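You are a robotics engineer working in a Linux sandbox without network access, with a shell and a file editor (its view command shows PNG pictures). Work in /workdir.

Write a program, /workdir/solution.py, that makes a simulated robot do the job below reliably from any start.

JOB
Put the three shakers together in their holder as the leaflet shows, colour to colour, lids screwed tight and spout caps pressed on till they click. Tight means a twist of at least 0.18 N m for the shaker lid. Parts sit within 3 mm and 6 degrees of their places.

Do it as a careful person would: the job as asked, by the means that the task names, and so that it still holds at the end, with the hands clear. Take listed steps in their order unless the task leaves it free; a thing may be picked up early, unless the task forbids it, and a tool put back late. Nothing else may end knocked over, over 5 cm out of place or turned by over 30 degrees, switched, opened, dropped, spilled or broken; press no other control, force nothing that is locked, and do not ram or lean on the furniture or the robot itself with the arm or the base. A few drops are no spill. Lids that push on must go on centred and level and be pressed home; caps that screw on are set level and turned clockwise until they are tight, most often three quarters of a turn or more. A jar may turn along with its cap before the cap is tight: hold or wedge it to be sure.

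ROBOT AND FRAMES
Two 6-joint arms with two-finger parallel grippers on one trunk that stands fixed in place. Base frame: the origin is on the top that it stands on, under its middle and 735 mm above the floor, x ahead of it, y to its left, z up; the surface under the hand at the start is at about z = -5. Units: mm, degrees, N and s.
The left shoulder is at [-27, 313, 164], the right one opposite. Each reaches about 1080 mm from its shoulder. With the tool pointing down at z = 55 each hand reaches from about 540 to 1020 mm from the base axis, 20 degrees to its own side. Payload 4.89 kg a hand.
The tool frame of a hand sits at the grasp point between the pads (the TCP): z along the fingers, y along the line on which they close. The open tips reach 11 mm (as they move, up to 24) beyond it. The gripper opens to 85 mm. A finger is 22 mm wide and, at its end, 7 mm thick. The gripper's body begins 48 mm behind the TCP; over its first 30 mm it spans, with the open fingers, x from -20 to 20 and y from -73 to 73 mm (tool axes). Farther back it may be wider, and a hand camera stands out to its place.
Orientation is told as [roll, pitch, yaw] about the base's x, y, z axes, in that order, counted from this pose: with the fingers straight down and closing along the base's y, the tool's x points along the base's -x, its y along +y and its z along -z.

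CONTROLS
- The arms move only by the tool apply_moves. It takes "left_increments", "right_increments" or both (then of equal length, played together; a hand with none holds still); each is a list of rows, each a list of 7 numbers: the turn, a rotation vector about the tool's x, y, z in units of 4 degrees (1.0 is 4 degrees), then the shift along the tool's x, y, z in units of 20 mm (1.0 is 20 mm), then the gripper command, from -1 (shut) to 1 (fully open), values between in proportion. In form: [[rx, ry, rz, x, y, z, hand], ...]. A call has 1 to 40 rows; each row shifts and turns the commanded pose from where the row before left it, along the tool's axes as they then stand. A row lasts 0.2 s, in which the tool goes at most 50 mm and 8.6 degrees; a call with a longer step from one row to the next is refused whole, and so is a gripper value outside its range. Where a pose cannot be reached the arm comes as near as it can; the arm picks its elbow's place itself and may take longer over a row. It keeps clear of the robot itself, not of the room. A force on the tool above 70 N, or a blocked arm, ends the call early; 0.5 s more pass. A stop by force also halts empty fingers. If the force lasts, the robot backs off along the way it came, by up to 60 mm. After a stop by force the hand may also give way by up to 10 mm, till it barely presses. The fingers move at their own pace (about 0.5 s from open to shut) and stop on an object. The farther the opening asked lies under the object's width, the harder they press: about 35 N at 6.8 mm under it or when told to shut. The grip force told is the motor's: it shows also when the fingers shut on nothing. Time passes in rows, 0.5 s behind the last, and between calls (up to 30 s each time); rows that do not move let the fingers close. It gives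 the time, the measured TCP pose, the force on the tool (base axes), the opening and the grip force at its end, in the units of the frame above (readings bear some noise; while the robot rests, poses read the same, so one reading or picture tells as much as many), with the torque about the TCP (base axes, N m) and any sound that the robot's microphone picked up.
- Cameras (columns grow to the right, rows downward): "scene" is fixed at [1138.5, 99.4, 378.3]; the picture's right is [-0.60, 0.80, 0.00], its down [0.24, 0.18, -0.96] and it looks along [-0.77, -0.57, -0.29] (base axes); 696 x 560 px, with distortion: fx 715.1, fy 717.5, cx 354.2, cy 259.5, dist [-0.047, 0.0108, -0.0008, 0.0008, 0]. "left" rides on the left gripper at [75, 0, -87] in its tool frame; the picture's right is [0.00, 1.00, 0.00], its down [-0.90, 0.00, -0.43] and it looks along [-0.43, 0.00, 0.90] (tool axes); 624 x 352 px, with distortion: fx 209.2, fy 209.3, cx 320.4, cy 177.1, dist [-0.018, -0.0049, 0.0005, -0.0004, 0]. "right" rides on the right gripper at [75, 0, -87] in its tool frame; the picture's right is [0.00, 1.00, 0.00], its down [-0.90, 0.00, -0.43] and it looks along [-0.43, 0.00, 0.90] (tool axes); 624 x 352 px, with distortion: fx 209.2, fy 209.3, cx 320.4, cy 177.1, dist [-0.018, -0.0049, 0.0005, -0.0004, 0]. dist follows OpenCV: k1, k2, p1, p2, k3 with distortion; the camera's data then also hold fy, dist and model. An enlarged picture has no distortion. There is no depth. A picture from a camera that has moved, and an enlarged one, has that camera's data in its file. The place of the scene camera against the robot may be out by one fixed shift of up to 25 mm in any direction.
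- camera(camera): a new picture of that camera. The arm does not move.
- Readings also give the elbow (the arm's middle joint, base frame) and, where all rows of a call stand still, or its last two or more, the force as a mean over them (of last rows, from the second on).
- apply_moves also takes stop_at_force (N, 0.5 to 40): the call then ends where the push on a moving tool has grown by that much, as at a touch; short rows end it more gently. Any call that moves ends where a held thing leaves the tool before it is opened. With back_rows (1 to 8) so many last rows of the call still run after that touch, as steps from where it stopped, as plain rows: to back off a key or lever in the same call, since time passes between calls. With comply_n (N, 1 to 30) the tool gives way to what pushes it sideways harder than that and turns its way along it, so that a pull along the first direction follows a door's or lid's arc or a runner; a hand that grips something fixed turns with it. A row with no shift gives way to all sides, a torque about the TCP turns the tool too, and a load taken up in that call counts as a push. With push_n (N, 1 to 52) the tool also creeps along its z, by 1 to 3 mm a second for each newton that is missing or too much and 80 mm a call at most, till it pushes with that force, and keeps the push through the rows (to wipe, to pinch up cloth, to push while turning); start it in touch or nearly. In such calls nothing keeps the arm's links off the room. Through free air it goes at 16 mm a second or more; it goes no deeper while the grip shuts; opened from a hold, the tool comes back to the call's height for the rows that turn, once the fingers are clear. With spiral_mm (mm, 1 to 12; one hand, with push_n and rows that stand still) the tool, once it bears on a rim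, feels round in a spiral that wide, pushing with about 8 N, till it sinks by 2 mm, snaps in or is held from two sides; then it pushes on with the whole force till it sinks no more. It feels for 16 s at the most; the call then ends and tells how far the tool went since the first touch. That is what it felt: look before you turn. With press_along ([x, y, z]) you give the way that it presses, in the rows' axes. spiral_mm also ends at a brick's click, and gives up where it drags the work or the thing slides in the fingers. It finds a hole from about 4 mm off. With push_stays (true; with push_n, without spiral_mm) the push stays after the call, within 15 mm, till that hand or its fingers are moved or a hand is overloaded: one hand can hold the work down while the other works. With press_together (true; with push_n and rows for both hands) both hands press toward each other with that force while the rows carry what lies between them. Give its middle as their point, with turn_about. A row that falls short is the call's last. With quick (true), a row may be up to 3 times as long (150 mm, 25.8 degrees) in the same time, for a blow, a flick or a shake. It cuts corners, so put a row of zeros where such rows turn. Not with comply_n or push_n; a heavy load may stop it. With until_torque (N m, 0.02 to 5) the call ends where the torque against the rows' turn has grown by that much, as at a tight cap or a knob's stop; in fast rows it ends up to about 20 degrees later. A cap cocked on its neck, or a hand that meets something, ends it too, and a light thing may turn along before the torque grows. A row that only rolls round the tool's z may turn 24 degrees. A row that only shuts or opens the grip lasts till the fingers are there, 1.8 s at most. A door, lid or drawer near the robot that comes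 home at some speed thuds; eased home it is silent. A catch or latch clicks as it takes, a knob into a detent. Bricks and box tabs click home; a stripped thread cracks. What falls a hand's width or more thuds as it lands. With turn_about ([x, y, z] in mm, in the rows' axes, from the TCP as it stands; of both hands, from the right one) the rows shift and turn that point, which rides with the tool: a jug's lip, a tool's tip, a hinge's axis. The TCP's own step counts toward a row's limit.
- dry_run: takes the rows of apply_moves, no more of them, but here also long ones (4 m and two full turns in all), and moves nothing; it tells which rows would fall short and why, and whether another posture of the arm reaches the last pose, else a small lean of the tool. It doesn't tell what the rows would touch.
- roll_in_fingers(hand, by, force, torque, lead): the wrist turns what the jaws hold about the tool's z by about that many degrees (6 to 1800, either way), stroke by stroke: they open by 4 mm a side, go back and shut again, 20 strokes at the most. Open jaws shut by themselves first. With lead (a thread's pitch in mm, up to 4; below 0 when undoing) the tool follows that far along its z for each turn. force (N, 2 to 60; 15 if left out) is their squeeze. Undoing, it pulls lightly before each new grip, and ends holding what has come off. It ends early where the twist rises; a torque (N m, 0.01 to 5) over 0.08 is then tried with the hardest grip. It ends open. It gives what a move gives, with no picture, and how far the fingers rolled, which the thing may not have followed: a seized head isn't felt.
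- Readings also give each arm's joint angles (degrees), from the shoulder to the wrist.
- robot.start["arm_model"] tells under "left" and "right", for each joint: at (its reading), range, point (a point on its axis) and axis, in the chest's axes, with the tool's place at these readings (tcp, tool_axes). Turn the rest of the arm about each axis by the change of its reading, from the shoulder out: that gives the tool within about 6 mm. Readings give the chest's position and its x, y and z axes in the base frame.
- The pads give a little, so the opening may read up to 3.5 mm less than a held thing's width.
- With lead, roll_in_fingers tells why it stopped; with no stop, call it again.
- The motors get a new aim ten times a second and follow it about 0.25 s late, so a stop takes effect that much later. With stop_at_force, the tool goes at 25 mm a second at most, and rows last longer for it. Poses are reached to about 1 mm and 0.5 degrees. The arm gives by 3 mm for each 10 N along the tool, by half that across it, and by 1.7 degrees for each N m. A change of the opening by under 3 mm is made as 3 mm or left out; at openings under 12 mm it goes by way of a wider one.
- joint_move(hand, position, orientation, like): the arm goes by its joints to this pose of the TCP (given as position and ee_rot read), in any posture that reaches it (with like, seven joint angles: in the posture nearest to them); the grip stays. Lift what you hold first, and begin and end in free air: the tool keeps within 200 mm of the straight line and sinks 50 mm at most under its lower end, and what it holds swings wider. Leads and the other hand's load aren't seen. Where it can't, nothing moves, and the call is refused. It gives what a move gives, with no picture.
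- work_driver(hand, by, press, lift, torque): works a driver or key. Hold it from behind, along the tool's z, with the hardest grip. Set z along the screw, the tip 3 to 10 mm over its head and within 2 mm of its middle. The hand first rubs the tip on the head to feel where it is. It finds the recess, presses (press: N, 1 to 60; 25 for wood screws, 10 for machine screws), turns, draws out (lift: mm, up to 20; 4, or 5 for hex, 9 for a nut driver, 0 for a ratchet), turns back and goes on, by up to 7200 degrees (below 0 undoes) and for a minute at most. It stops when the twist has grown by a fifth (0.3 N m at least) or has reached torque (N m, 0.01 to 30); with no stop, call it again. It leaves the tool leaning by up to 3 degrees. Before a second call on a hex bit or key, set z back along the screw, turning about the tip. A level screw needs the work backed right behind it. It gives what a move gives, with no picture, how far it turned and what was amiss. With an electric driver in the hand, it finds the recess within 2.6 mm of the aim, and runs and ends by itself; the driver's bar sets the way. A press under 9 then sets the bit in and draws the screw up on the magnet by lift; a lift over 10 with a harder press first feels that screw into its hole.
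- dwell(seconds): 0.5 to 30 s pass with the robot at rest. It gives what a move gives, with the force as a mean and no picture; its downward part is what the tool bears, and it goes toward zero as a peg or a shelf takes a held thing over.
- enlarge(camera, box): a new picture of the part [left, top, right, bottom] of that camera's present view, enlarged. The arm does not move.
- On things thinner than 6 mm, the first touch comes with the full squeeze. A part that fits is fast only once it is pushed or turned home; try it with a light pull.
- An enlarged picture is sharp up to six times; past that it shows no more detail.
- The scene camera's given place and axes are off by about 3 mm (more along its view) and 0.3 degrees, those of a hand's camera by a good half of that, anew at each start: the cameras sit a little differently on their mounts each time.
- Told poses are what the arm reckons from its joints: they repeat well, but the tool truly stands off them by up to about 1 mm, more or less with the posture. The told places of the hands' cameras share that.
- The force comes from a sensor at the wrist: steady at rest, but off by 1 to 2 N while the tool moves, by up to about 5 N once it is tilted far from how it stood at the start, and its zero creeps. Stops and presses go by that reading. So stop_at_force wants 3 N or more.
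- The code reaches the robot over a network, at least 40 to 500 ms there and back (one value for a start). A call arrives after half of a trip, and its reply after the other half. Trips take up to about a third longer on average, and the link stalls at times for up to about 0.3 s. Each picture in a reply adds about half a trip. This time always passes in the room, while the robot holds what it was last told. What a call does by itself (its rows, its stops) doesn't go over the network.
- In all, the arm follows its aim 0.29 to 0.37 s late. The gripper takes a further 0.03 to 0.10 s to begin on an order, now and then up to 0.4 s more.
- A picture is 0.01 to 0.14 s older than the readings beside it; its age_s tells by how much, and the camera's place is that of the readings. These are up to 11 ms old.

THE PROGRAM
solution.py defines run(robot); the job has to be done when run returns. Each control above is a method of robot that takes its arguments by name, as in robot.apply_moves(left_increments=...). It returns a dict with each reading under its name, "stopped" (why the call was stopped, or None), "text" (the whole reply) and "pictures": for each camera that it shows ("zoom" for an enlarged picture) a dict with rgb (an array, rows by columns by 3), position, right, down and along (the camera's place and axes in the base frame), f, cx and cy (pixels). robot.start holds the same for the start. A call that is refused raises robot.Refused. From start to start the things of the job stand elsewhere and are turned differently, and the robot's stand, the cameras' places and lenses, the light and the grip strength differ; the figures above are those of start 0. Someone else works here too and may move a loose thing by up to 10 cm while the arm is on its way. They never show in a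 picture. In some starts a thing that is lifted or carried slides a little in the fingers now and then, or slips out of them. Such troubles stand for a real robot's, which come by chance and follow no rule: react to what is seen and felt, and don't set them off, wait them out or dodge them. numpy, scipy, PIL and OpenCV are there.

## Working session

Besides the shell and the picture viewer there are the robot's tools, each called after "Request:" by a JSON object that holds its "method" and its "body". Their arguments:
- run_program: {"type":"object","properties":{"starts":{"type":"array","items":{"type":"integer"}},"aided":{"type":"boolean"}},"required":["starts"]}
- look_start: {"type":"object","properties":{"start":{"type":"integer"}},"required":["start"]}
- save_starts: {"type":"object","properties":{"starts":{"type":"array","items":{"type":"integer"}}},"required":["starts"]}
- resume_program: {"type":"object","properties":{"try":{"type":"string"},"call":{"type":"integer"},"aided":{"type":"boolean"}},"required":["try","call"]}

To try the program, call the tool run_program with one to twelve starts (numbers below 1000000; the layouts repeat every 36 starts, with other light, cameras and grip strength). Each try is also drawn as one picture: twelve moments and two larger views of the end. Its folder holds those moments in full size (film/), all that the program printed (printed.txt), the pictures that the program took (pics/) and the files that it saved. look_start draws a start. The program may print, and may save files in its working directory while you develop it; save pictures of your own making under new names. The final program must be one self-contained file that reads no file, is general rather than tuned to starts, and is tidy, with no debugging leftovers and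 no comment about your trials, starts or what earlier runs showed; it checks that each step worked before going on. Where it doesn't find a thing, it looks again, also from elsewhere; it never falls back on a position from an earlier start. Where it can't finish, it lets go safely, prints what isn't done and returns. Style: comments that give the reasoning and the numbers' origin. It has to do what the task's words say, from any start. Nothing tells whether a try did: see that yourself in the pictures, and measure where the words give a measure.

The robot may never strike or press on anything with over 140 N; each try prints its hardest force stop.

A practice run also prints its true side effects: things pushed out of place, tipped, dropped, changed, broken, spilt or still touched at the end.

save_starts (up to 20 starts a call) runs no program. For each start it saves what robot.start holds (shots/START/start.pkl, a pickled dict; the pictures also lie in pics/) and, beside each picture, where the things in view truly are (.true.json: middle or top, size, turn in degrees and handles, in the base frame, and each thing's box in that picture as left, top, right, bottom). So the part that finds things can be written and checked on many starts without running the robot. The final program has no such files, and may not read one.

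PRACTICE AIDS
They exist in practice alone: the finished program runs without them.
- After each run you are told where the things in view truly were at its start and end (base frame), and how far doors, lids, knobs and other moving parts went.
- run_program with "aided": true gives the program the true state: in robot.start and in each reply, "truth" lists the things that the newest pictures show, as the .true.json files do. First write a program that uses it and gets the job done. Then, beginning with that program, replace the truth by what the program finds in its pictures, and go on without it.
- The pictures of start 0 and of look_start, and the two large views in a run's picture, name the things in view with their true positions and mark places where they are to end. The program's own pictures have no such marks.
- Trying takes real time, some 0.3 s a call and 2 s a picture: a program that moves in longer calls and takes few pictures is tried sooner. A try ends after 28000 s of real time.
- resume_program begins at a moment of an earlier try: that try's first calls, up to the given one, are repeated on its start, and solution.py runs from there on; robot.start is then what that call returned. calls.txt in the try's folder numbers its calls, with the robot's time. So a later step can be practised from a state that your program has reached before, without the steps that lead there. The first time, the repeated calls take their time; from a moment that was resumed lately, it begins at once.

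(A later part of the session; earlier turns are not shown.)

```bash
cd /workdir && wc -l src/*.py && cat build.sh && cat src/10_head.py
```

```text
  356 src/10_head.py
  440 src/20_see.py
  164 src/30_world.py
  139 src/40_arm.py
  527 src/50_job.py
 1626 total
#!/bin/bash
cd /workdir
python3 - "$@" <<'P'
import glob,sys
s='\n\n\n'.join(open(f).read().strip('\n') for f in sorted(glob.glob('src/*.py')))+'\n'
if 'dev' in sys.argv: s+=open('dev_hooks.py').read()
for extra in sys.argv[2:]: s+='\n'+open(extra).read()
compile(s,'solution.py','exec'); open('solution.py','w').write(s)
P
"""Puts three drink shakers together in their holder, in the leaflet's order:
bottles into the pockets of their colour, mixing cages into the necks, lids screwed tight,
spout caps pressed on.

The right arm does the work and its camera does all the looking. Units are mm, degrees, N and
N m, in the base frame unless a name or comment says otherwise.
"""
from collections import Counter
from dataclasses import dataclass, field, replace
from functools import cached_property
from itertools import product

import cv2
import numpy as np
from scipy import ndimage
from scipy.optimize import least_squares
from scipy.spatial import ConvexHull, cKDTree
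from scipy.spatial.transform import Rotation

X, Y, Z = np.eye(3)
TABLE = -5.0                        # height of the work surface, as given
COLOURS = ("red", "green", "blue")


# ------------------------------------------------------------------------------------ geometry

def turn(axis, degrees):
    """Rotation matrix about a unit axis."""
    return Rotation.from_rotvec(np.asarray(axis, float) * degrees, degrees=True).as_matrix()


def heading(degrees):
    """Level unit vector."""
    return np.array([np.cos(np.radians(degrees)), np.sin(np.radians(degrees)), 0.0])


def bearing(vector):
    return float(np.degrees(np.arctan2(vector[1], vector[0])))


def wrap(degrees, period=360.0):
    return (degrees + period / 2) % period - period / 2


def length(vectors):
    return np.linalg.norm(vectors, axis=-1)


def ramp(value, low, high):
    return np.clip((value - low) / (high - low), 0.0, 1.0)


def grid(*axes):
    """All combinations of the given values, one to a row."""
    return np.stack(np.meshgrid(*axes, indexing="ij"), -1).reshape(-1, len(axes)).astype(float)


def ring(radius, z, corner=None):
    """Points round a circle, or round a square with rounded corners of that half width."""
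    angles = np.radians(np.arange(48) * 7.5 + 3.75)
    way = np.stack([np.cos(angles), np.sin(angles)], 1)
    corner = radius if corner is None else corner
    return np.column_stack([way * corner + np.sign(way) * (radius - corner), np.full(48, z)])


@dataclass
class Box:
    """A box with rounded upright edges (a cylinder where they meet), used as an obstacle."""
    middle: np.ndarray
    axes: np.ndarray
    half: tuple
    corner: float = 0.0

    def distance(self, points):
        """Distance from the surface, below zero inside."""
        out = np.abs((points - self.middle) @ self.axes) - self.half
        side = out[..., :2] + self.corner
        side = length(np.maximum(side, 0)) + np.minimum(side.max(-1), 0) - self.corner
        both = np.stack([side, out[..., 2]], -1)
        return length(np.maximum(both, 0)) + np.minimum(both.max(-1), 0)

    def corners(self):
        return self.middle + (grid((-1, 1), (-1, 1), (-1, 1)) * self.half) @ self.axes.T


# ----------------------------------------------------------------------------------- the things

@dataclass(frozen=True, eq=False)
class Kind:
    """The shape of a part, about its axis, with z = 0 at its foot (measured in close-ups)."""
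    name: str
    radius: float
    corner: float       # radius of its upright edges; equal to radius for round parts
    height: float
    pieces: tuple       # convex pieces, each a cloud of points; together they give the outline
    creases: tuple      # (radius, z) of circles that show as edges; from below if z is 0
    blob: tuple         # from afar: radius surely inside, radius surely outside, lowest z, top z
    width: float = 0.0  # what the jaws close on when it stands upright
    tips: float = 0.0   # height over its foot to which the finger tips then go
    waist: float = 0.0  # height over its foot at which it is taken when it has fallen over


def stack(*rings):
    return np.vstack([ring(*r) for r in rings])


BOTTLE = Kind("bottle", 26, 9.5, 120,
              (stack((22, 0, 6.5), (25, 1.5, 8.5), (26, 5, 9.5), (26, 95.5, 9.5), (25, 99.5, 10.5),
                     (21.8, 104)), stack((21.8, 100), (21.8, 120))),
              ((18.5, 120), (21.8, 120)), (19, 38, 8, 98), width=52, tips=68, waist=68)
CAGE = Kind("cage", 21.2, 21.2, 34,
            (stack((21.2, 18), (21.2, 20)), stack((15.5, 0), (17.5, 18)),
             stack((4.7, 20), (4.7, 32), (3.2, 34))),
            ((21.2, 20),), (16, 27, 17, 20), width=9, tips=21.8, waist=18)
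LID = Kind("lid", 27, 27, 35,
           (stack((26.5, 0), (26.5, 17.8), (24.5, 19.8)), stack((10, 20), (10, 34.3), (9, 35.3))),
           ((6.35, 35.3), (22.5, 0)), (22, 33, 0, 19), width=54, tips=3.5, waist=9)
CAP = Kind("cap", 14, 14, 19, (stack((13.8, 0), (13.8, 17.5), (12.55, 19)),),
           ((12.55, 19), (10.3, 0)), (9, 20, 0, 18), width=28, tips=3.5, waist=9.5)
DOT = Kind("dot", 8, 8, 0, (stack((8, 0)),), (), (4.5, 12, 0, 0))
KINDS = (BOTTLE, CAGE, LID, CAP)    # in the leaflet's order


@dataclass(eq=False)
class Part:
    """A part and where it is believed to be: the middle of its foot, and its axes."""
    kind: Kind
    colour: str
    foot: np.ndarray
    axes: np.ndarray = field(default_factory=lambda: np.eye(3))
    home: bool = False      # in its place, and screwed tight or clicked on if that is needed

    def __str__(self):
        return f"{self.colour} {self.kind.name}"

    def points(self, own):
        return self.foot + own @ self.axes.T

    @property
    def middle(self):
        return self.points(Z * self.kind.height / 2)

    @property
    def tilt(self):
        return float(np.degrees(np.arccos(np.clip(self.axes[2, 2], -1, 1))))

    @property
    def upright(self):
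        return self.tilt < 1

    @property
    def width(self):
        """What the jaws close on."""
        return self.kind.width if self.upright else 2 * self.kind.radius

    @property
    def box(self):
        kind = self.kind
        return Box(self.middle, self.axes, (kind.radius, kind.radius, kind.height / 2),
                   kind.corner)

    @property
    def balls(self):
        """Small balls (x, y, z, radius) over its surface."""
        kind = self.kind
        skin = stack(*[(kind.radius, z, kind.corner)
                       for z in np.linspace(0, kind.height, 2 + kind.height // 25)])[::3]
        return np.column_stack([self.points(skin), np.full(len(skin), 2.0)])

    @property
    def clouds(self):
        return [self.points(piece) for piece in self.kind.pieces]


@dataclass
class Holder:
    """The block with three pockets in a row, each with a colour dot before it (measured)."""
    dot: np.ndarray     # the middle dot
    yaw: float          # direction of the row; the pockets lie to the right of it
    order: tuple        # the dots' colours along the row

    TOP = TABLE + 36.0
    FLOOR = TABLE + 6.0
    PITCH = 88.0
    DOT_TO_POCKET = 39.4

    @property
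    def front(self):
        return heading(self.yaw + 90)

    def dot_of(self, colour):
        return self.dot + heading(self.yaw) * self.PITCH * (self.order.index(colour) - 1)

    def pocket_of(self, colour):
        return self.dot_of(colour) - self.front * self.DOT_TO_POCKET + Z * (self.FLOOR - self.TOP)

    @property
    def boxes(self):
        """The 260 x 90 block, and the low tabs that bolt it down."""
        axes = turn(Z, self.yaw)
        return [Box(self.dot + axes @ [0, -32.7, -18], axes, (130, 45, 18)),
                Box(self.dot + axes @ [0, -47, -32], axes, (150, 11, 4))]


@dataclass
class Leaflet:
    """An A3 board that leans back from its lower edge, on a stand 193 deep (measured)."""
    edge: np.ndarray    # middle of the lower edge
    yaw: float          # direction of that edge; the board leans to the right of it

    LEAN = 26.8

    @property
    def board(self):
        axes = turn(Z, self.yaw) @ turn(X, self.LEAN)
        return Box(self.edge + axes @ [0, -1.5, 148.5], axes, (210, 1.5, 148.5))

    @property
    def boxes(self):
        axes = turn(Z, self.yaw)
        return [self.board, Box(self.edge + axes @ [0, -97, 2], axes, (210, 96, 2))]


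# ------------------------------------------------------------------------------------- the hand

DOWN = np.diag([-1.0, 1.0, -1.0])   # the tool's axes at roll = pitch = yaw = 0
OPEN = 85.0


@dataclass
class Pose:
    """A pose of the tool.

    yaw is not wrapped, as the wrist's range spans nearly a full turn. lean turns the tool about
    the jaws' line; above zero it lifts the camera's side. roll tips the jaws' line.
    """
    at: np.ndarray
    yaw: float
    lean: float = 0.0
    roll: float = 0.0

    @cached_property
    def axes(self):
        angles = [self.yaw, self.roll, self.lean]
        return Rotation.from_euler("ZXY", angles, degrees=True).as_matrix() @ DOWN

    @property
    def angles(self):
        return np.array([self.yaw, self.lean, self.roll])

    def points(self, own):
        return self.at + np.asarray(own, float) @ self.axes.T

    def own(self, points):
        return (points - self.at) @ self.axes

    def hold(self, part):
        """The part in the tool's frame."""
        return replace(part, foot=self.own(part.foot), axes=self.axes.T @ part.axes)

    def carry(self, held):
        """A part of the tool's frame in the base frame."""
        return replace(held, foot=self.points(held.foot), axes=self.axes @ held.axes)

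    def moved(self, shift):
        return replace(self, at=self.at + shift)

    def at_height(self, z):
        return self.moved(Z * (z - self.at[2]))

    def toward(self, other, share):
        return Pose(self.at + (other.at - self.at) * share,
                    *(self.angles + (other.angles - self.angles) * share))

    def steps_to(self, other, mm, degrees=8.0):
        """Evenly spaced poses on the straight way to the other, which is the last."""
        count = int(max(length(other.at - self.at) / mm,
                        length(other.angles - self.angles) / degrees)) + 1
        return [self.toward(other, (k + 1) / count) for k in range(count)]


def tip_reach(gap):
    """How far the tips stand beyond the TCP: they swing on 57 mm links, from 24 shut to 11 open."""
    return float(np.sqrt(57.15 ** 2 - (gap / 2 - 6.3) ** 2) - 33.0)


def hand_outline(gap):
    """Convex clouds (tool frame) that cover what the hand's camera sees of the hand."""
    tip, face = tip_reach(gap), gap / 2
    clouds = [grid((-22, 22), (-30, 30), (-54, -66))]
    for side in (-1, 1):
        pad = grid((-10, 11), (face, face + 11), (tip - 0.5, tip - 39))
        knuckle = grid((-10, 17), (face + 6, face + 31), (tip - 39, tip - 50))
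        links = np.vstack([knuckle, grid((-10, 19), (9, 70), (-72,))])
        clouds += [pad * [1, side, 1], links * [1, side, 1]]
    return clouds


def hand_balls(gap):
    """Balls (x, y, z, radius; tool frame) that cover the hand, as measured in side views."""
    tip, face, shut = tip_reach(gap), gap / 2, OPEN - gap
    finger = [(x, face + r - 1, tip - back, r) for x in (-6, 6)
              for back, r in ((5, 5), (13, 7), (23, 7.5), (33, 7.5))]
    for x in (-7, 7):
        finger += list(np.linspace((x, face + 18, tip - 49, 13),
                                   (x, 61 - shut / 10, shut / 5 - 78, 13), 4))
        finger += list(np.linspace((x, face + 8, tip - 47, 13), (x, 18, -72, 13), 3))
    body = [(0, 0, z, 39) for z in (-87, -115, -145, -175, -205)]
    side_box = [(-37, 0, -77, 22), (-37, 0, -93, 22)]
    camera = [(78, 0, -92, 23), (50, 0, -105, 12)]
    return np.vstack([finger, np.array(finger) * [1, -1, 1, 1], body, side_box, camera])


# The right arm, from robot.start["arm_model"]: the shoulder on its upright axis; upper arm and
# forearm; how far the wrist stands aside of that axis; the wrist's link; wrist to TCP.
SHOULDER = np.array([60.0, -420.0, 164.0])
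UPPER_ARM, FOREARM, ASIDE, WRIST_LINK, WRIST_TO_TCP = 425.0, 392.0, 134.0, 100.0, 242.0
WRIST_RANGE = 168.0                 # the last joint ends at 175 both ways


def posture(pose):
    """Balls that cover the arm at this pose, and the last joint's angle; None out of reach."""
    across, _, tool = pose.axes.T
    centre = pose.at - WRIST_TO_TCP * tool
    radius = length((centre - SHOULDER)[:2])
    if radius < ASIDE + 10:
        return None
    pan = bearing(centre - SHOULDER) - np.degrees(np.arcsin(ASIDE / radius))
    side = heading(pan + 90)
    link = np.cross(tool, side) / length(np.cross(tool, side))
    bend = centre - WRIST_LINK * link
    span = bend - ASIDE * side - SHOULDER
    # Folded further than 160 the arm meets itself; stretched it is 817 long
    if not 160 < length(span) < 803:
        return None
    along = (UPPER_ARM ** 2 - FOREARM ** 2 + length(span) ** 2) / (2 * length(span))
    way = span / length(span)
    elbow = SHOULDER + way * along + np.cross(way, side) * np.sqrt(UPPER_ARM ** 2 - along ** 2)
    tubes = [(elbow, SHOULDER + span, 44, 9), (SHOULDER + span - 20 * side, bend, 44, 4),
             (bend - 20 * link, centre, 42, 4), (centre - 20 * tool, centre + 40 * tool, 42, 2)]
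    balls = [np.linspace([*a, r], [*b, r], count) for a, b, r, count in tubes]
    wrist = np.degrees(np.arctan2(np.cross(link, across) @ -tool, -link @ across))
    return np.vstack(balls), pan - pose.yaw + wrap(wrist - pan + pose.yaw)


def within_reach(pose):
    """The pose, raised or lowered as little as needed to be reached; None if that fails."""
    for shift in sorted(range(-260, 261, 10), key=abs):
        if posture(pose.moved(Z * shift)) is not None:
            return pose.moved(Z * shift)
    return None


def wrist_allows(pose):
    arm = posture(pose)
    return arm is not None and abs(arm[1]) < WRIST_RANGE
```

```bash
cd /workdir && cat src/20_see.py
```

```text
# -------------------------------------------------------------------------------------- pictures

def chroma(rgb):
    """log(R/G) and log(B/G): they keep their values in shade. The 6 calms the dark pixels."""
    logs = np.log(np.asarray(rgb, np.float32) + 6)
    return logs[..., [0, 2]] - logs[..., [1]]


@dataclass
class Lens:
    """What is learnt about the hand's camera at a start."""
    white: np.ndarray = field(default_factory=lambda: np.zeros(2))      # chroma of white
    error: np.ndarray = field(default_factory=lambda: np.zeros(6))      # shift, turn; own axes


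class View:
    """A picture of the hand's camera, with the hand's pose and opening at that moment."""

    def __init__(self, picture, lens, hand, gap):
        self.picture, self.lens, self.hand, self.gap = picture, lens, hand, gap
        self.rgb = cv2.GaussianBlur(np.asarray(picture["rgb"], np.float32), (0, 0), 0.7)
        self.told_axes = np.array([picture[k] for k in ("right", "down", "along")], float).T
        self.masks = {}

    def camera(self, error=None):
        """The camera's place and axes, with its mounting error taken out."""
        error = self.lens.error if error is None else error
        return (self.picture["position"] + self.told_axes @ error[:3],
                self.told_axes @ Rotation.from_rotvec(error[3:], degrees=True).as_matrix())

    @property
    def eye(self):
        return self.camera()[0]

    def project(self, points, error=None):
        eye, axes = self.camera(error)
        own = (points - eye) @ axes
        flat = own[..., :2] / np.maximum(own[..., 2:], 1.0)
        picture = self.picture
        if picture.get("dist") is not None:
            k1, k2, p1, p2, _ = picture["dist"]
            x, y = np.moveaxis(flat, -1, 0)
            r2 = np.minimum(x * x + y * y, 4.0)     # the polynomial folds back outside the picture
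            gain = 1 + r2 * (k1 + r2 * k2)
            flat = np.stack([x * gain + 2 * p1 * x * y + p2 * (r2 + 2 * x * x),
                             y * gain + p1 * (r2 + 2 * y * y) + 2 * p2 * x * y], -1)
        focal = [picture["f"], picture.get("fy", picture["f"])]
        return flat * focal + [picture["cx"], picture["cy"]]

    def pixels_per_mm(self, point):
        eye, axes = self.camera()
        return self.picture["f"] / max((point - eye) @ axes[:, 2], 1.0)

    def read(self, image, pixels):
        """The image's values at these pixels; 0 outside it."""
        flat = np.clip(pixels, -9, 9999).reshape(-1, 2).astype(np.float32)
        # remap takes fewer than 32767 columns, so the list is folded
        folded = np.resize(flat, (len(flat) // 1024 + 1, 1024, 2))
        values = cv2.remap(image, folded, None, cv2.INTER_LINEAR)
        return values.reshape(-1, *image.shape[2:])[:len(flat)].reshape(
            pixels.shape[:-1] + image.shape[2:])

    def cover(self, clouds):
        """Mask of what these convex clouds of points hide."""
        mask = np.zeros(self.rgb.shape[:2], np.float32)
        for cloud in clouds:
            pixels = np.clip(self.project(cloud), -20000, 20000).round().astype(np.int32)
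            cv2.fillConvexPoly(mask, cv2.convexHull(pixels), 1.0)
        return mask

    @cached_property
    def clear(self):
        """1 where the hand does not hide the view."""
        return 1 - self.cover([self.hand.points(cloud) for cloud in hand_outline(self.gap)])

    def mask(self, colour):
        """How much each pixel looks like that colour, from 0 to 1.

        Against white, wood lies along a = -0.3 b from b = -0.15 down; red has a > 0.4, green
        a < -0.2 and blue b > 0.25. The ramps sit half way.
        """
        if colour not in self.masks:
            a, b = np.moveaxis(chroma(self.rgb) - self.lens.white, -1, 0)
            light = self.rgb.max(-1) / np.percentile(self.rgb.max(-1), 80)
            off_wood = a + 0.32 * np.minimum(b, 0)
            if colour == "red":
                mask = ramp(off_wood, 0.10, 0.26)
            elif colour == "green":
                mask = ramp(-off_wood, 0.06, 0.17) * ramp(-b, -0.06, 0.02)
            elif colour == "blue":
                mask = ramp(b, 0.10, 0.24) * ramp(-a, -0.08, 0.0)
            elif colour == "white":
                mask = (ramp(b, -0.15, -0.08) * ramp(-b, -0.20, -0.12)
                        * ramp(-np.abs(off_wood), -0.13, -0.07) * ramp(light, 0.2, 0.3))
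            else:
                mask = (ramp(-b, 0.11, 0.18) * ramp(-np.abs(off_wood), -0.16, -0.09)
                        * ramp(light, 0.17, 0.27))
            self.masks[colour] = mask.astype(np.float32)
        return self.masks[colour]


def white_from_table(views):
    """The camera's colour cast. Most of what lies under the views is the table, and white is
    less red (-0.10) and more blue (+0.30) than its wood."""
    ground = grid(np.arange(330, 760, 6), np.arange(-560, -240, 6), [TABLE])
    seen = []
    for view in views:
        pixels = view.project(ground)
        seen.append(view.read(view.rgb, pixels)[view.read(view.clear, pixels) > 0.9])
    return np.median(chroma(np.vstack(seen)), 0) + [-0.10, 0.30]


# ---------------------------------------------------------------------- finding things from afar

def blob_scores(views, kind, colour, feet, hidden=()):
    """For each foot, how well an upright part there explains the views, from -1 to 1.

    It is the share of the colour just inside the part's outline less that just outside. Pixels
    of the other parts' colours and those behind the hidden clouds are no evidence either way.
    Near views count more. Glare and drawings fail, as they agree with one view only.
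    """
    inner, outer, low, top = kind.blob
    ways = np.array([heading(a) for a in range(0, 360, 30)])
    total, weight = np.zeros(len(feet)), np.full(len(feet), 0.15)
    for view in views:
        known = view.clear * (1 - view.cover(hidden))
        for other in COLOURS:
            if other != colour:
                known = known * (1 - view.mask(other))
        layers = np.dstack([view.mask(colour) * known, known])
        # Of an upright body, the outline is the top edge on the far side, the foot on the near
        far = (feet - view.eye) @ ways.T + kind.radius > 0
        rim = feet[:, None] + Z * np.where(far, top, low)[..., None]
        core = feet[:, None] + ways[::3] * inner / 2 + Z * np.linspace(low, top, 4)[:, None]
        inside = view.read(layers, view.project(np.hstack([rim + ways * inner, core]))).mean(1)
        outside = view.read(layers, view.project(rim + ways * outer)).mean(1)
        score = (inside[:, 0] / np.maximum(inside[:, 1], 0.3)
                 - outside[:, 0] / np.maximum(outside[:, 1], 0.3))
        trust = (inside[:, 1] * outside[:, 1]) ** 2 * (420 / length(feet - view.eye)) ** 3
        total += trust * score
        weight += trust
    return total / weight


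def find_blobs(views, kind, colour, area, z=TABLE, hidden=(), least=0.3):
    """Where in the area (x0, x1, y0, y1) such a part may stand: (score, part), best first."""
    step = min(kind.radius / 3, 5.0)
    feet = grid(np.arange(area[0], area[1], step), np.arange(area[2], area[3], step), [z])
    # Only places whose middle shows the colour in some view are worth the full test
    middles = feet + Z * kind.blob[3]
    feet = feet[np.max([v.read(v.mask(colour), v.project(middles)) for v in views], 0) > 0.3]
    found = []
    scores = blob_scores(views, kind, colour, feet, hidden) if len(feet) else np.zeros(1)
    while scores.max() > least and len(found) < 8:
        best = scores.argmax()
        apart = length(feet - feet[best])
        plateau = (apart < kind.radius) & (scores > scores[best] - 0.06)
        found.append((float(scores[best]), Part(kind, colour, feet[plateau].mean(0))))
        scores[apart < 2 * kind.radius] = -1
    return found


def find_holder(views, area):
    """The holder is where a red, a green and a blue dot lie in a row at the right spacing."""
    dots = [find_blobs(views, DOT, c, area, Holder.TOP, least=0.25) for c in COLOURS]
    best, most = None, 0.0
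    for trio in product(*dots):
        for k in range(3):
            first, middle, last = (trio[(k + i) % 3][1] for i in range(3))
            span = last.foot - first.foot
            crooked = length(middle.foot - first.foot - span / 2)
            score = sum(s for s, _ in trio)
            if abs(length(span) - 2 * Holder.PITCH) < 8 and crooked < 6 and score > most:
                order = (first.colour, middle.colour, last.colour)
                best, most = Holder(middle.foot, bearing(span), order), score
    if best is None:
        return None

    def pocket_light(holder):
        spots = np.vstack([holder.pocket_of(c) + grid((-18, 0, 18), (-18, 0, 18), [30])
                           for c in COLOURS])
        pixels = [view.project(spots) for view in views]
        return np.median(np.concatenate([v.read(v.rgb, p)[v.read(v.clear, p) > 0.9, 1]
                                         for v, p in zip(views, pixels)]))

    # The pockets lie on the darker side of the dots
    return min(best, Holder(best.dot, wrap(best.yaw + 180), best.order[::-1]), key=pocket_light)


def find_leaflet(views, holder):
    """Fits the board behind the holder: paper just inside its border, none just outside."""
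    along, up = np.linspace(-190, 190, 12), np.linspace(30, 200, 5)
    inside = np.vstack([grid(along, [0], [8]), grid((-203, 203), [0], up),
                        grid(along[::3], [0], up)]) @ turn(X, Leaflet.LEAN).T
    outside = np.vstack([grid(along, [7], [0]),
                         grid((-219, 219), [0], up) @ turn(X, Leaflet.LEAN).T])

    def best_of(edges, yaws):
        table = np.zeros((len(yaws), len(edges)))
        for row, yaw in zip(table, yaws):
            for own, sign in ((inside, 1), (outside, -1)):
                spots = edges[:, None] + own @ turn(Z, yaw).T
                paper, seen = sum(v.read(np.dstack([v.mask("white") * v.clear, v.clear]),
                                         v.project(spots)).sum(1) for v in views).T
                row += sign * paper / (seen + 5)
        k, j = np.unravel_index(table.argmax(), table.shape)
        return Leaflet(edges[j], yaws[k]), table.max()

    behind = grid(np.arange(-200, 201, 16), np.arange(-300, -80, 8), [0])
    rough, _ = best_of(holder.dot + Z * (TABLE - Holder.TOP) + behind @ turn(Z, holder.yaw).T,
                       holder.yaw + np.arange(-24, 25, 4))
    near = grid(np.arange(-20, 21, 4), np.arange(-10, 11, 2), [0])
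    fine, score = best_of(rough.edge + near @ turn(Z, rough.yaw).T, rough.yaw + np.arange(-4, 5))
    return fine if score > 0.3 else None


# --------------------------------------------------------------------- measuring from close by

def outline(view, part):
    """Points along the part's edges in the view: own coordinates, the outward normal in the
    picture, and whether the point lies on the outline rather than on a crease."""
    spacing = 1.2 * view.pixels_per_mm(part.middle)
    hulls = []
    eye = (view.eye - part.foot) @ part.axes[:, 2]
    creases = [ring(r, z) for r, z in part.kind.creases if (eye > z + 15 if z else eye < -15)]
    for cloud in [*part.kind.pieces, *creases]:
        pixels = view.project(part.points(cloud))
        order = cv2.convexHull(pixels.astype(np.float32), returnPoints=False)[:, 0]
        sides = np.roll(pixels[order], -1, 0) - pixels[order]
        normals = sides[:, ::-1] * [1, -1] / np.maximum(length(sides), 1e-6)[:, None]
        hulls.append((cloud[order], pixels[order], length(sides), normals))
    result = []
    for k, (own, _, sides, normals) in enumerate(hulls):
        ends = np.concatenate([[0], np.cumsum(sides)])
        marks = np.arange(0, ends[-1], spacing)
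        side = np.searchsorted(ends, marks, "right") - 1
        share = ((marks - ends[side]) / sides[side])[:, None]
        points = own[side] * (1 - share) + np.roll(own, -1, 0)[side] * share
        pixels = view.project(part.points(points))
        keep = np.ones(len(points), bool)
        is_outline = k < len(part.kind.pieces)
        for j, (_, corners, _, outward) in enumerate(hulls[:len(part.kind.pieces)]):
            if is_outline and j != k:
                keep &= (pixels @ outward.T - (corners * outward).sum(1)).max(1) > 0
        result.append((points[keep], normals[side][keep], np.full(keep.sum(), is_outline)))
    return [np.concatenate(column) for column in zip(*result)]


def edge_evidence(view, part, reach):
    """Searches across each edge, reach mm to both sides, for a step in the picture.

    Gives the points, their pixels and normals, the offsets tried (pixels), and for each point
    and offset how much it looks like the part's edge, from 0 to 1.
    """
    own, normals, is_outline = outline(view, part)
    scale = view.pixels_per_mm(part.middle)
    pixels = view.project(part.points(own))
    seen = np.min([view.read(view.clear, pixels + normals * scale * t) for t in (-1, 0, 1)], 0)
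    own, normals, is_outline, pixels = (a[seen > 0.9] for a in (own, normals, is_outline, pixels))
    step = 0.15 * scale
    count = int(reach / 0.15)
    offsets = np.arange(-count, count + 1) * step
    line = pixels[:, None] + normals[:, None] * offsets[:, None]

    def beside(image, mm):
        return view.read(image, line + normals[:, None] * max(abs(mm) * scale, 1.2) * np.sign(mm))

    tones = np.sqrt(view.rgb + 6)       # in square roots the grain is about even, dark or light
    contrast = length(beside(tones, 0.3) - beside(tones, -0.3))
    mask = view.mask(part.colour)
    inner, outer = beside(mask, -0.9), beside(mask, 0.9)
    # An outline has the part's colour inside and mostly another outside; a crease has it beside
    fitting = np.where(is_outline[:, None], inner * (1 - 0.6 * outer),
                       0.6 * np.maximum(inner, outer))
    visible = np.minimum(beside(view.clear, 0.9), beside(view.clear, -0.9))
    return own, pixels, normals, offsets, contrast / (contrast + 1.2) * fitting * visible


def nudged(part, freedoms, amounts):
    """The part moved by so many sigmas in each freedom: (shift, turn about its middle)."""
    shift, spin = np.tensordot(amounts, freedoms, 1)
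    spin = Rotation.from_rotvec(spin, degrees=True).as_matrix()
    return replace(part, foot=part.middle + shift + spin @ (part.foot - part.middle),
                   axes=spin @ part.axes)


def slide(direction, sigma):
    return np.array([direction * sigma, np.zeros(3)])


def swing(axis, sigma):
    return np.array([np.zeros(3), axis * sigma])


def fit_edges(views, guess, freedoms, reaches=(4, 3, 2, 1.2, 0.9)):
    """Moves the part, within its freedoms, till its edges lie on steps in the pictures.

    Gives the part and the share of its visible edge that has a step within half a millimetre.
    """
    freedoms = np.array(freedoms)
    amounts = np.zeros(len(freedoms))
    for reach in reaches:
        part = nudged(guess, freedoms, amounts)
        trials = [nudged(guess, freedoms, amounts + 0.01 * one) for one in np.eye(len(amounts))]
        slopes, misses, weights = [], [], []
        for view in views:
            own, pixels, normals, offsets, evidence = edge_evidence(view, part, reach)
            scale = view.pixels_per_mm(part.middle)
            best = (evidence * (1 - 0.3 * (offsets / offsets[-1]) ** 2)).argmax(1)
            misses.append(offsets[best] / scale)
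            weights.append(ramp(evidence.max(1), 0.1, 0.6))
            slopes.append(np.column_stack([((view.project(t.points(own)) - pixels) * normals).sum(1)
                                           for t in trials]) / (0.01 * scale))
        slopes, misses, weights = map(np.concatenate, (slopes, misses, weights))
        if weights.sum() < 8:
            return guess, 0.0
        step = np.zeros(len(amounts))
        for spread in reach * np.array([1, 0.6, 0.4, 0.25, 0.2, 0.2]):
            trust = weights / (1 + ((misses - slopes @ step) / spread) ** 2) ** 2
            step = np.linalg.solve(slopes.T * trust @ slopes + 0.5 * np.eye(len(step)),
                                   slopes.T @ (trust * misses) - 0.5 * amounts)
        amounts += step
    part = nudged(guess, freedoms, amounts)
    return part, edge_match(views, part)


def edge_match(views, part):
    steps = np.concatenate([edge_evidence(view, part, 0.5)[4].max(1) for view in views])
    return float(ramp(steps, 0.1, 0.35).mean()) if len(steps) > 20 else 0.0


def fit_upright(views, guess, turns=()):
    """Measures a part that stands on something level; a bottle's turn too, from those given."""
    freedoms = [slide(X, 6), slide(Y, 6)]
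    if guess.kind is not BOTTLE or not turns:
        return fit_edges(views, guess, freedoms, (6, 4, 3, 2, 1.2, 0.9))
    return max((fit_edges(views, replace(guess, axes=turn(Z, yaw) @ guess.axes),
                          freedoms + [swing(Z, 20)], (7, 5, 4, 3, 2, 1.2, 0.9))
                for yaw in turns), key=lambda fit: fit[1])


def fit_held(view, guess):
    """Measures a part in the fingers. It may have slid down, or swung about the pads."""
    across, jaws, along = view.hand.axes.T
    pads = view.hand.points([0, 0, tip_reach(view.gap) - 10])
    fits = []
    for drop, angle in product((0, 5, 10), (0, 7, -7)):
        spin = turn(jaws, angle)
        start = replace(guess, foot=pads + spin @ (guess.foot - pads) - Z * drop,
                        axes=spin @ guess.axes)
        part, match = fit_edges([view], start, [slide(across, 2), slide(jaws, 0.5),
                                                slide(along, 3), swing(jaws, 2.5)])
        # Of fits that are about as good, the one that has moved least is the likeliest
        fits.append((match - 0.004 * length(part.foot - guess.foot), part, match))
    return max(fits, key=lambda fit: fit[0])[1:]


def middle_of_colour(views, colour, near, radius):
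    """The point whose images lie amid the patches of that colour around near."""
    for _ in range(4):
        normal, right = np.zeros((3, 3)), np.zeros(3)
        for view in views:
            way = (near - view.eye) / length(near - view.eye)
            flat = np.eye(3) - np.outer(way, way)
            disc = grid(*[np.linspace(-radius, radius, 41)] * 2) @ np.linalg.svd(flat)[2][:2]
            disc = near + disc[length(disc) < radius]
            weights = view.read(view.mask(colour) * view.clear, view.project(disc)) + 1e-6
            normal += flat
            right += flat @ np.average(disc, 0, weights)
        near = np.linalg.solve(normal + 0.01 * np.eye(3), right + 0.01 * near)
    return near


def fit_any(views, kind, colour, near):
    """Measures a part that lies any way up, from views of it from several sides."""
    middle = middle_of_colour(views, colour, near, np.hypot(kind.radius, kind.height / 2) + 4)
    shifts = grid(*[(-7.5, -4.5, -1.5, 1.5, 4.5, 7.5)] * 3)
    tried = []
    for tilt in (0, 22, 45, 70, 90, 112, 138, 160, 180):
        count = int(np.sin(np.radians(tilt)) * (48 if kind is BOTTLE else 20)) + 1
        for yaw in np.arange(count) * 360 / count:
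            axes = turn(Z, yaw) @ turn(Y, tilt)
            part = Part(kind, colour, middle - axes[:, 2] * kind.height / 2, axes)
            # As from afar: the colour should lie just inside the outline and not just outside
            scores = np.zeros(len(shifts))
            for view in views:
                own, normals, is_outline = outline(view, part)
                moves = view.project(middle + shifts) - view.project(middle)
                pixels = view.project(part.points(own[is_outline][::4])) + moves[:, None]
                out = normals[is_outline][::4] * 2.2 * view.pixels_per_mm(middle)
                mask = view.mask(colour)
                scores += (view.read(mask, pixels - out) - view.read(mask, pixels + out)).mean(1)
            tried.append((scores.max(), replace(part, foot=part.foot + shifts[scores.argmax()])))
    starts = []
    for _, part in sorted(tried, key=lambda pair: -pair[0]):
        if len(starts) < 7 and all(part.axes[:, 2] @ other.axes[:, 2] < 0.9 for other in starts):
            starts.append(part)
    return max((fit_edges(views, part, [slide(axis, 4) for axis in np.eye(3)]
                          + [swing(axis, 12) for axis in part.axes.T[:3 if kind is BOTTLE else 2]],
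                          (6, 4, 3, 2, 1.2, 0.9))
                for part in starts), key=lambda fit: fit[1])


def spout_is_open(view, lid):
    """An open spout shows as a hole far darker than the lid's top."""
    hole, top = (np.median(view.read(view.rgb.max(-1), view.project(lid.points(points))))
                 for points in (ring(3, LID.height), ring(20, 20)))
    return hole < 0.5 * top


def calibrate(views, holder, lens):
    """Measures the holder and the camera's mounting error together, from the dots.

    The views are taken round one point with the wrist turned, so an error of the camera moves
    the dots in a circle. Gives the holder and the scatter (mm) that is left.
    """
    sights = []
    for view, colour in product(views, COLOURS):
        dot, match = fit_edges([view], Part(DOT, colour, holder.dot_of(colour)),
                               [slide(X, 6), slide(Y, 6)], (7, 5, 3, 2, 1.2, 0.9))
        if match > 0.8:
            sights.append((view, colour, view.project(dot.foot)))
    if len(sights) < 7:
        return holder, np.inf

    def holder_at(values):
        return Holder(holder.dot + [*values[6:8], 0], holder.yaw + values[8], holder.order)

    def misses(values):
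        dots = [holder_at(values).dot_of(colour) for _, colour, _ in sights]
        seen = [(view.project(dot, values[:6]) - pixel) / view.pixels_per_mm(dot)
                for dot, (view, _, pixel) in zip(dots, sights)]
        # The mount is told to be good to about 1.7 mm and 0.17 degrees, a sight to 0.15 mm
        return np.concatenate([*seen, 0.15 * values[:6] / np.repeat([1.7, 0.17], 3)])

    best = least_squares(misses, np.zeros(9), loss="soft_l1", f_scale=0.3)
    lens.error = best.x[:6]
    return holder_at(best.x), float(np.std(best.fun))
```

```bash
cd /workdir && cat src/30_world.py src/40_arm.py
```

```text
# ------------------------------------------------------------------------------ what is in the way

AREA = (130, 1020, -800, -130)      # x and y of the table's top that the right hand reaches
MARGIN = 12.0                       # by which the hand passes things on its way


def carve(views, clouds):
    """Finds what else stands on the table, and where the table is bare, in cells of 6 mm.

    A cell is empty if the views see wood through it, and taken if they see something else that
    the known things (clouds) do not explain. All under a taken cell counts as taken, for a thin
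    stem or a wooden foot does not show.
    """
    layers = []
    for view in views:
        unexplained = view.clear * (1 - cv2.dilate(view.cover(clouds), np.ones((7, 7))))
        wood = cv2.erode(view.mask("wood"), np.ones((3, 3)))
        layers.append(np.dstack([wood, 1 - wood]) * unexplained[..., None])

    def votes(cells):
        return np.array([v.read(layer, v.project(cells)) > 0.7 for v, layer in zip(views, layers)])

    ground = grid(np.arange(0, 1500, 6), np.arange(-1000, 0, 6), [TABLE])
    wood, other = votes(ground).sum(0).T
    bare = ((wood >= 2) & (wood > 2 * other)).reshape(250, -1)
    patches, _ = ndimage.label(ndimage.binary_opening(bare, iterations=2))
    bare = ground[patches.ravel() == np.bincount(patches[patches > 0]).argmax()]
    edges = ConvexHull(bare[:, :2]).equations

    heights = TABLE + np.arange(5, 200, 10)
    cells = grid(np.arange(AREA[0], AREA[1] + 100, 6), np.arange(*AREA[2:], 6), heights)
    seen = votes(cells)
    for view, vote in zip(views, seen):
        # A cell that shows against the floor beside the table is no evidence
        rays = cells[vote[:, 1]] - view.eye
        ends = view.eye[:2] + rays[:, :2] * (TABLE - view.eye[2]) / rays[:, 2:]
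        vote[vote[:, 1], 1] = (ends @ edges[:, :2].T + edges[:, 2]).max(1) < -12
    wood, other = seen.sum(0).T
    taken = ((other >= 3) & (wood == 0)).reshape(len(np.unique(cells[:, 0])), -1, len(heights))
    # A few lone cells are chance meetings of glare spots; a post of 18 mm fills dozens
    lumps, _ = ndimage.label(taken, np.ones((3, 3, 3)))
    taken = (taken & (np.bincount(lumps.ravel())[lumps] >= 8)).reshape(-1, len(heights))
    taken = np.cumsum(taken[:, ::-1], 1)[:, ::-1] > 0
    return cells[taken.ravel()], bare


class World:
    """All that is known to stand on the table."""

    def __init__(self, holder, leaflet):
        self.holder = holder
        self.leaflet = leaflet.boxes if leaflet else []
        self.loose = []                             # the job's parts that lie about
        self.stacks = {c: [] for c in COLOURS}      # those in place, from the bottle up
        self.clutter = self.bare = None             # search trees of points

    @property
    def placed(self):
        return [part for stack_ in self.stacks.values() for part in stack_]

    def clouds(self, parts):
        """What these parts and the leaflet hide."""
        return [c for part in parts for c in part.clouds] + [b.corners() for b in self.leaflet]

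    def progress(self, colour):
        return sum(part.home for part in self.stacks[colour])

    def missing(self):
        """The kinds and colours of the parts whose whereabouts are not known."""
        wanted = [(kind, "white" if kind is CAGE else colour) for colour in COLOURS
                  for kind in KINDS[len(self.stacks[colour]):]]
        for part in self.loose:
            if (part.kind, part.colour) in wanted:
                wanted.remove((part.kind, part.colour))
        return wanted

    def map_the_rest(self, views):
        clouds = self.clouds(self.loose + self.placed) + [self.holder.boxes[0].corners()]
        clutter, bare = carve(views, clouds)
        self.clutter, self.bare = cKDTree(clutter), cKDTree(bare[:, :2])

    def free_spots(self, near):
        """Roomy places on the bare table, in easy reach and well apart, the nearest first."""
        spots = self.bare.data[::3]
        reach = length(spots - SHOULDER[:2])
        # 113 cells fill a circle of 36 mm; with most of them bare it is not at the table's edge
        spots = spots[(reach > 330) & (reach < 720)
                      & (self.bare.query_ball_point(spots, 36, return_length=True) > 100)]
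        room = self.distances(np.column_stack([spots, np.full(len(spots), TABLE + 10)]))
        cost = length(spots - near[:2]) + 8 * np.maximum(80 - room, 0)
        chosen = []
        for spot in spots[room > 40][np.argsort(cost[room > 40])]:
            if all(length(spot - other[:2]) > 70 for other in chosen):
                chosen.append(np.array([*spot, TABLE]))
        return chosen

    def distances(self, points, ignore=()):
        """From each point to the nearest thing but the table and the ignored parts."""
        boxes = self.holder.boxes + [p.box for p in self.loose + self.placed if p not in ignore]
        room = [box.distance(points) for box in boxes]
        # The leaflet is placed to about 10 mm, the clutter to a cell
        room += [box.distance(points) - 10 for box in self.leaflet]
        if self.clutter is not None:
            room.append(self.clutter.query(points, distance_upper_bound=100)[0] - 5)
        return np.min(room, 0)

    def room_for(self, pose, gap, held=None, ignore=()):
        """The clearance of the hand, the arm and a held part at this pose."""
        arm = posture(pose)
        if arm is None:
            return -np.inf
        hand = hand_balls(gap)
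        balls = [np.column_stack([pose.points(hand[:, :3]), hand[:, 3]]), arm[0]]
        if held is not None:
            balls.append(pose.carry(held).balls)
        centres, radii = np.vstack(balls)[:, :3], np.vstack(balls)[:, 3]
        # The pads, whose balls are the small ones, may come down to the table when empty
        over_table = (centres[:, 2] - TABLE - radii)[(radii > 8) | (held is not None)]
        return float(min((self.distances(centres, ignore) - radii).min(), over_table.min()))

    def raised_clear(self, pose, gap, held=None):
        """The pose, raised till all clears by MARGIN or else by as much as it can; or None."""
        best, most, pose = None, 2.0, within_reach(pose)
        while pose and pose.at[2] < 450:
            room = self.room_for(pose, gap, held)
            if room >= MARGIN:
                return pose
            if room > most:
                best, most = pose, room
            pose = pose.moved(Z * np.clip(MARGIN + 1 - room, 5, 40))
        return best

    def way_through(self, corners, gap, held, lowest):
        """Poses that pass over these corners, no higher than need be; None if there are none."""
        level = max(min(corners[0].at[2], corners[-1].at[2]), lowest)
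        flat = [corner.at_height(level) for corner in corners]
        way = flat[:1] + [p for a, b in zip(flat, flat[1:]) for p in a.steps_to(b, 20)]
        for end in (0, -1):
            way[end] = way[end].at_height(max(level, corners[end].at[2]))
        way = [self.raised_clear(pose, gap, held) for pose in way]
        if not all(way):
            return None
        # One hill with no dips, which rises a step early, as the arm cuts corners, and at 1 in 1
        z = ndimage.maximum_filter1d([pose.at[2] for pose in way], 3)
        z = np.minimum(np.maximum.accumulate(z), np.maximum.accumulate(z[::-1])[::-1])
        z = (z - 20 * np.abs(np.subtract.outer(*[np.arange(len(z))] * 2))).max(1)
        return [within_reach(pose.at_height(height)) for pose, height in zip(way, z)]

    def route(self, start, goal, gap, held=None, lowest=0.0):
        """A way from over the start to over the goal. A part is carried round tall things
        rather than over them where that is not far, so that it has not far to fall."""
        ways = [self.way_through([start, goal], gap, held, lowest)]
        bump = ways[0] and (max(pose.at[2] for pose in ways[0])
                            - max(ways[0][0].at[2], ways[0][-1].at[2], start.at[2] + 55))
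        if ways[0] is None or (held and bump > 10):
            aside = heading(bearing(goal.at - start.at) + 90)
            ways += [self.way_through([start, start.toward(goal, share).moved(aside * mm), goal],
                                      gap, held, lowest)
                     for share in (0.25, 0.75) for mm in (-170, -85, 85, 170)]
        floor = min(start.at[2], goal.at[2]) + 20
        return min(filter(None, ways), default=None,
                   key=lambda way: sum(max(pose.at[2] - floor, 20) ** 2 for pose in way))


# --------------------------------------------------------------------------------------- the arm

class Setback(Exception):
    """A step did not work; the message says what was seen or felt."""


class Arm:
    """The right arm and its camera."""

    def __init__(self, robot):
        self.robot = robot
        self.reply = robot.start
        self.opening = OPEN         # as last asked of the fingers
        self.slack = np.zeros(3)    # how far the commanded place lies beyond the measured one
        self.sounds = []            # what the microphone has picked up
        self.lens = Lens()
        self.first_view = self.look()

    @property
    def pose(self):
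        told = Rotation.from_euler("xyz", self.reply["right_ee_rot"], degrees=True)
        yaw, roll, lean = told.as_euler("ZXY", degrees=True)
        joints = self.reply["right_joint angles"]
        wound = joints[0] - joints[6]
        return Pose(np.array(self.reply["right_position"], float), wound + wrap(yaw - wound),
                    lean, roll)

    @property
    def gap(self):
        return self.reply["right_finger_gap"]

    @property
    def wrist(self):
        return self.reply["right_joint angles"][6]

    @property
    def twist(self):
        """The torque against a clockwise turn."""
        return self.reply["right_ft_torque"][2]

    def rows(self, poses):
        """The increments that lead through the poses."""
        rows, last = [], self.pose.moved(self.slack)
        for pose in poses:
            spin = Rotation.from_matrix(last.axes.T @ pose.axes).as_rotvec(degrees=True)
            rows.append([*(spin / 4).tolist(), *(last.own(pose.at) / 20).tolist(), self.grip_value])
            last = pose
        return rows

    @property
    def grip_value(self):
        return float(np.clip(2 * self.opening / OPEN - 1, -1, 1))

    def play(self, rows, **options):
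        """Runs the rows; says why they were stopped, or None."""
        for k in range(0, len(rows), 40):
            self.reply = self.robot.apply_moves(right_increments=rows[k:k + 40], **options)
            self.sounds += [line for line in self.reply["text"].splitlines() if "heard:" in line]
            if self.reply["stopped"]:
                break
        return self.reply["stopped"]

    def through(self, poses, mm=45.0, degrees=8.0, **options):
        """Moves through the poses, by at most so much a row. A still row ends the move."""
        last, path = self.pose.moved(self.slack), []
        for pose in poses:
            path += last.steps_to(pose, mm, degrees)
            last = pose
        rows = self.rows(path + [last])
        self.slack = np.zeros(3)
        return self.play(rows, **options)

    def move(self, *poses, mm=45.0, **options):
        """A move through free air."""
        stopped = self.through(poses, mm, **options)
        if stopped:
            raise Setback("a move was " + stopped.split(";")[0])
        if length(self.pose.at - poses[-1].at) > 8:
            self.slack = poses[-1].at - self.pose.at
            raise Setback("the arm fell short of its aim")

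    def feel_to(self, goal):
        """A move among things: slow, and ended by a touch."""
        self.move(goal, mm=5, stop_at_force=6)

    def settle(self, goal, tolerance=0.35):
        """Goes to a near goal and takes out the 0.8 mm or so by which the joints stick."""
        for _ in range(5):
            miss = [*(goal.at - self.pose.at) * [1, 1, 0.4], *(goal.angles - self.pose.angles) / 2]
            if length(miss) < tolerance:
                break
            self.move(self.pose.toward(goal, 1.0 if length(miss) > 2 else 0.75), mm=25)

    def push(self, force, spins=(0.0, 0.0), **options):
        """Presses straight down with that force, while turning clockwise by so much a row."""
        down = -Z @ self.pose.axes
        rows = [[0.0, 0.0, spin / 4, 0.0, 0.0, 0.0, self.grip_value] for spin in spins]
        stopped = self.play(rows, push_n=force, press_along=down.tolist(), **options)
        # The arm gives by 0.3 mm for each newton, and the commanded pose stays that much deeper
        self.slack = -Z * 0.3 * max(self.reply["right_ft_force"][2], 0)
        return stopped

    def grip(self, opening):
        self.opening = opening
        self.play([[0.0] * 6 + [self.grip_value]])

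    def reaches(self, poses):
        """Asks the robot whether it can follow these poses from where it is."""
        reply = self.robot.dry_run(right_increments=self.rows(poses))
        return "every row is in reach" in reply["text"]

    def look(self, points=None):
        """A picture: the whole view, or enlarged to just hold these points."""
        if points is None:
            picture = self.robot.camera(camera="right")["pictures"]["right"]
            return View(picture, self.lens, self.pose, self.gap)
        # The camera rides on the hand, so any whole view tells where the points will show
        first = self.first_view
        pixels = first.project(first.hand.points(self.pose.own(points)))
        size = np.array(first.rgb.shape[1::-1])
        half = size / 2 * np.clip(((np.ptp(pixels, axis=0) + 8) / size).max(), 1 / 5, 0.98)
        middle = np.clip((pixels.min(0) + pixels.max(0)) / 2, half, size - half)
        box = np.concatenate([middle - half, middle + half]).round().astype(int).tolist()
        picture = self.robot.enlarge(camera="right", box=box)["pictures"]["zoom"]
        return View(picture, self.lens, self.pose, self.gap)

    def look_at(self, part, margin=14.0):
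        box = part.box
        return self.look(replace(box, half=np.add(box.half, [margin, margin, 3])).corners())

    def park_the_left_hand(self):
        """It starts at the table's edge, where the right hand needs the room."""
        at = np.array(self.robot.start["left_position"], float)
        way = np.array([at[0], 220.0, max(at[2], 380.0)]) - at
        count = int(length(way) / 45) + 1
        row = [0.0] * 3 + (way @ DOWN / count / 20).tolist() + [1.0]
        self.reply = self.robot.apply_moves(left_increments=[row] * count)
```

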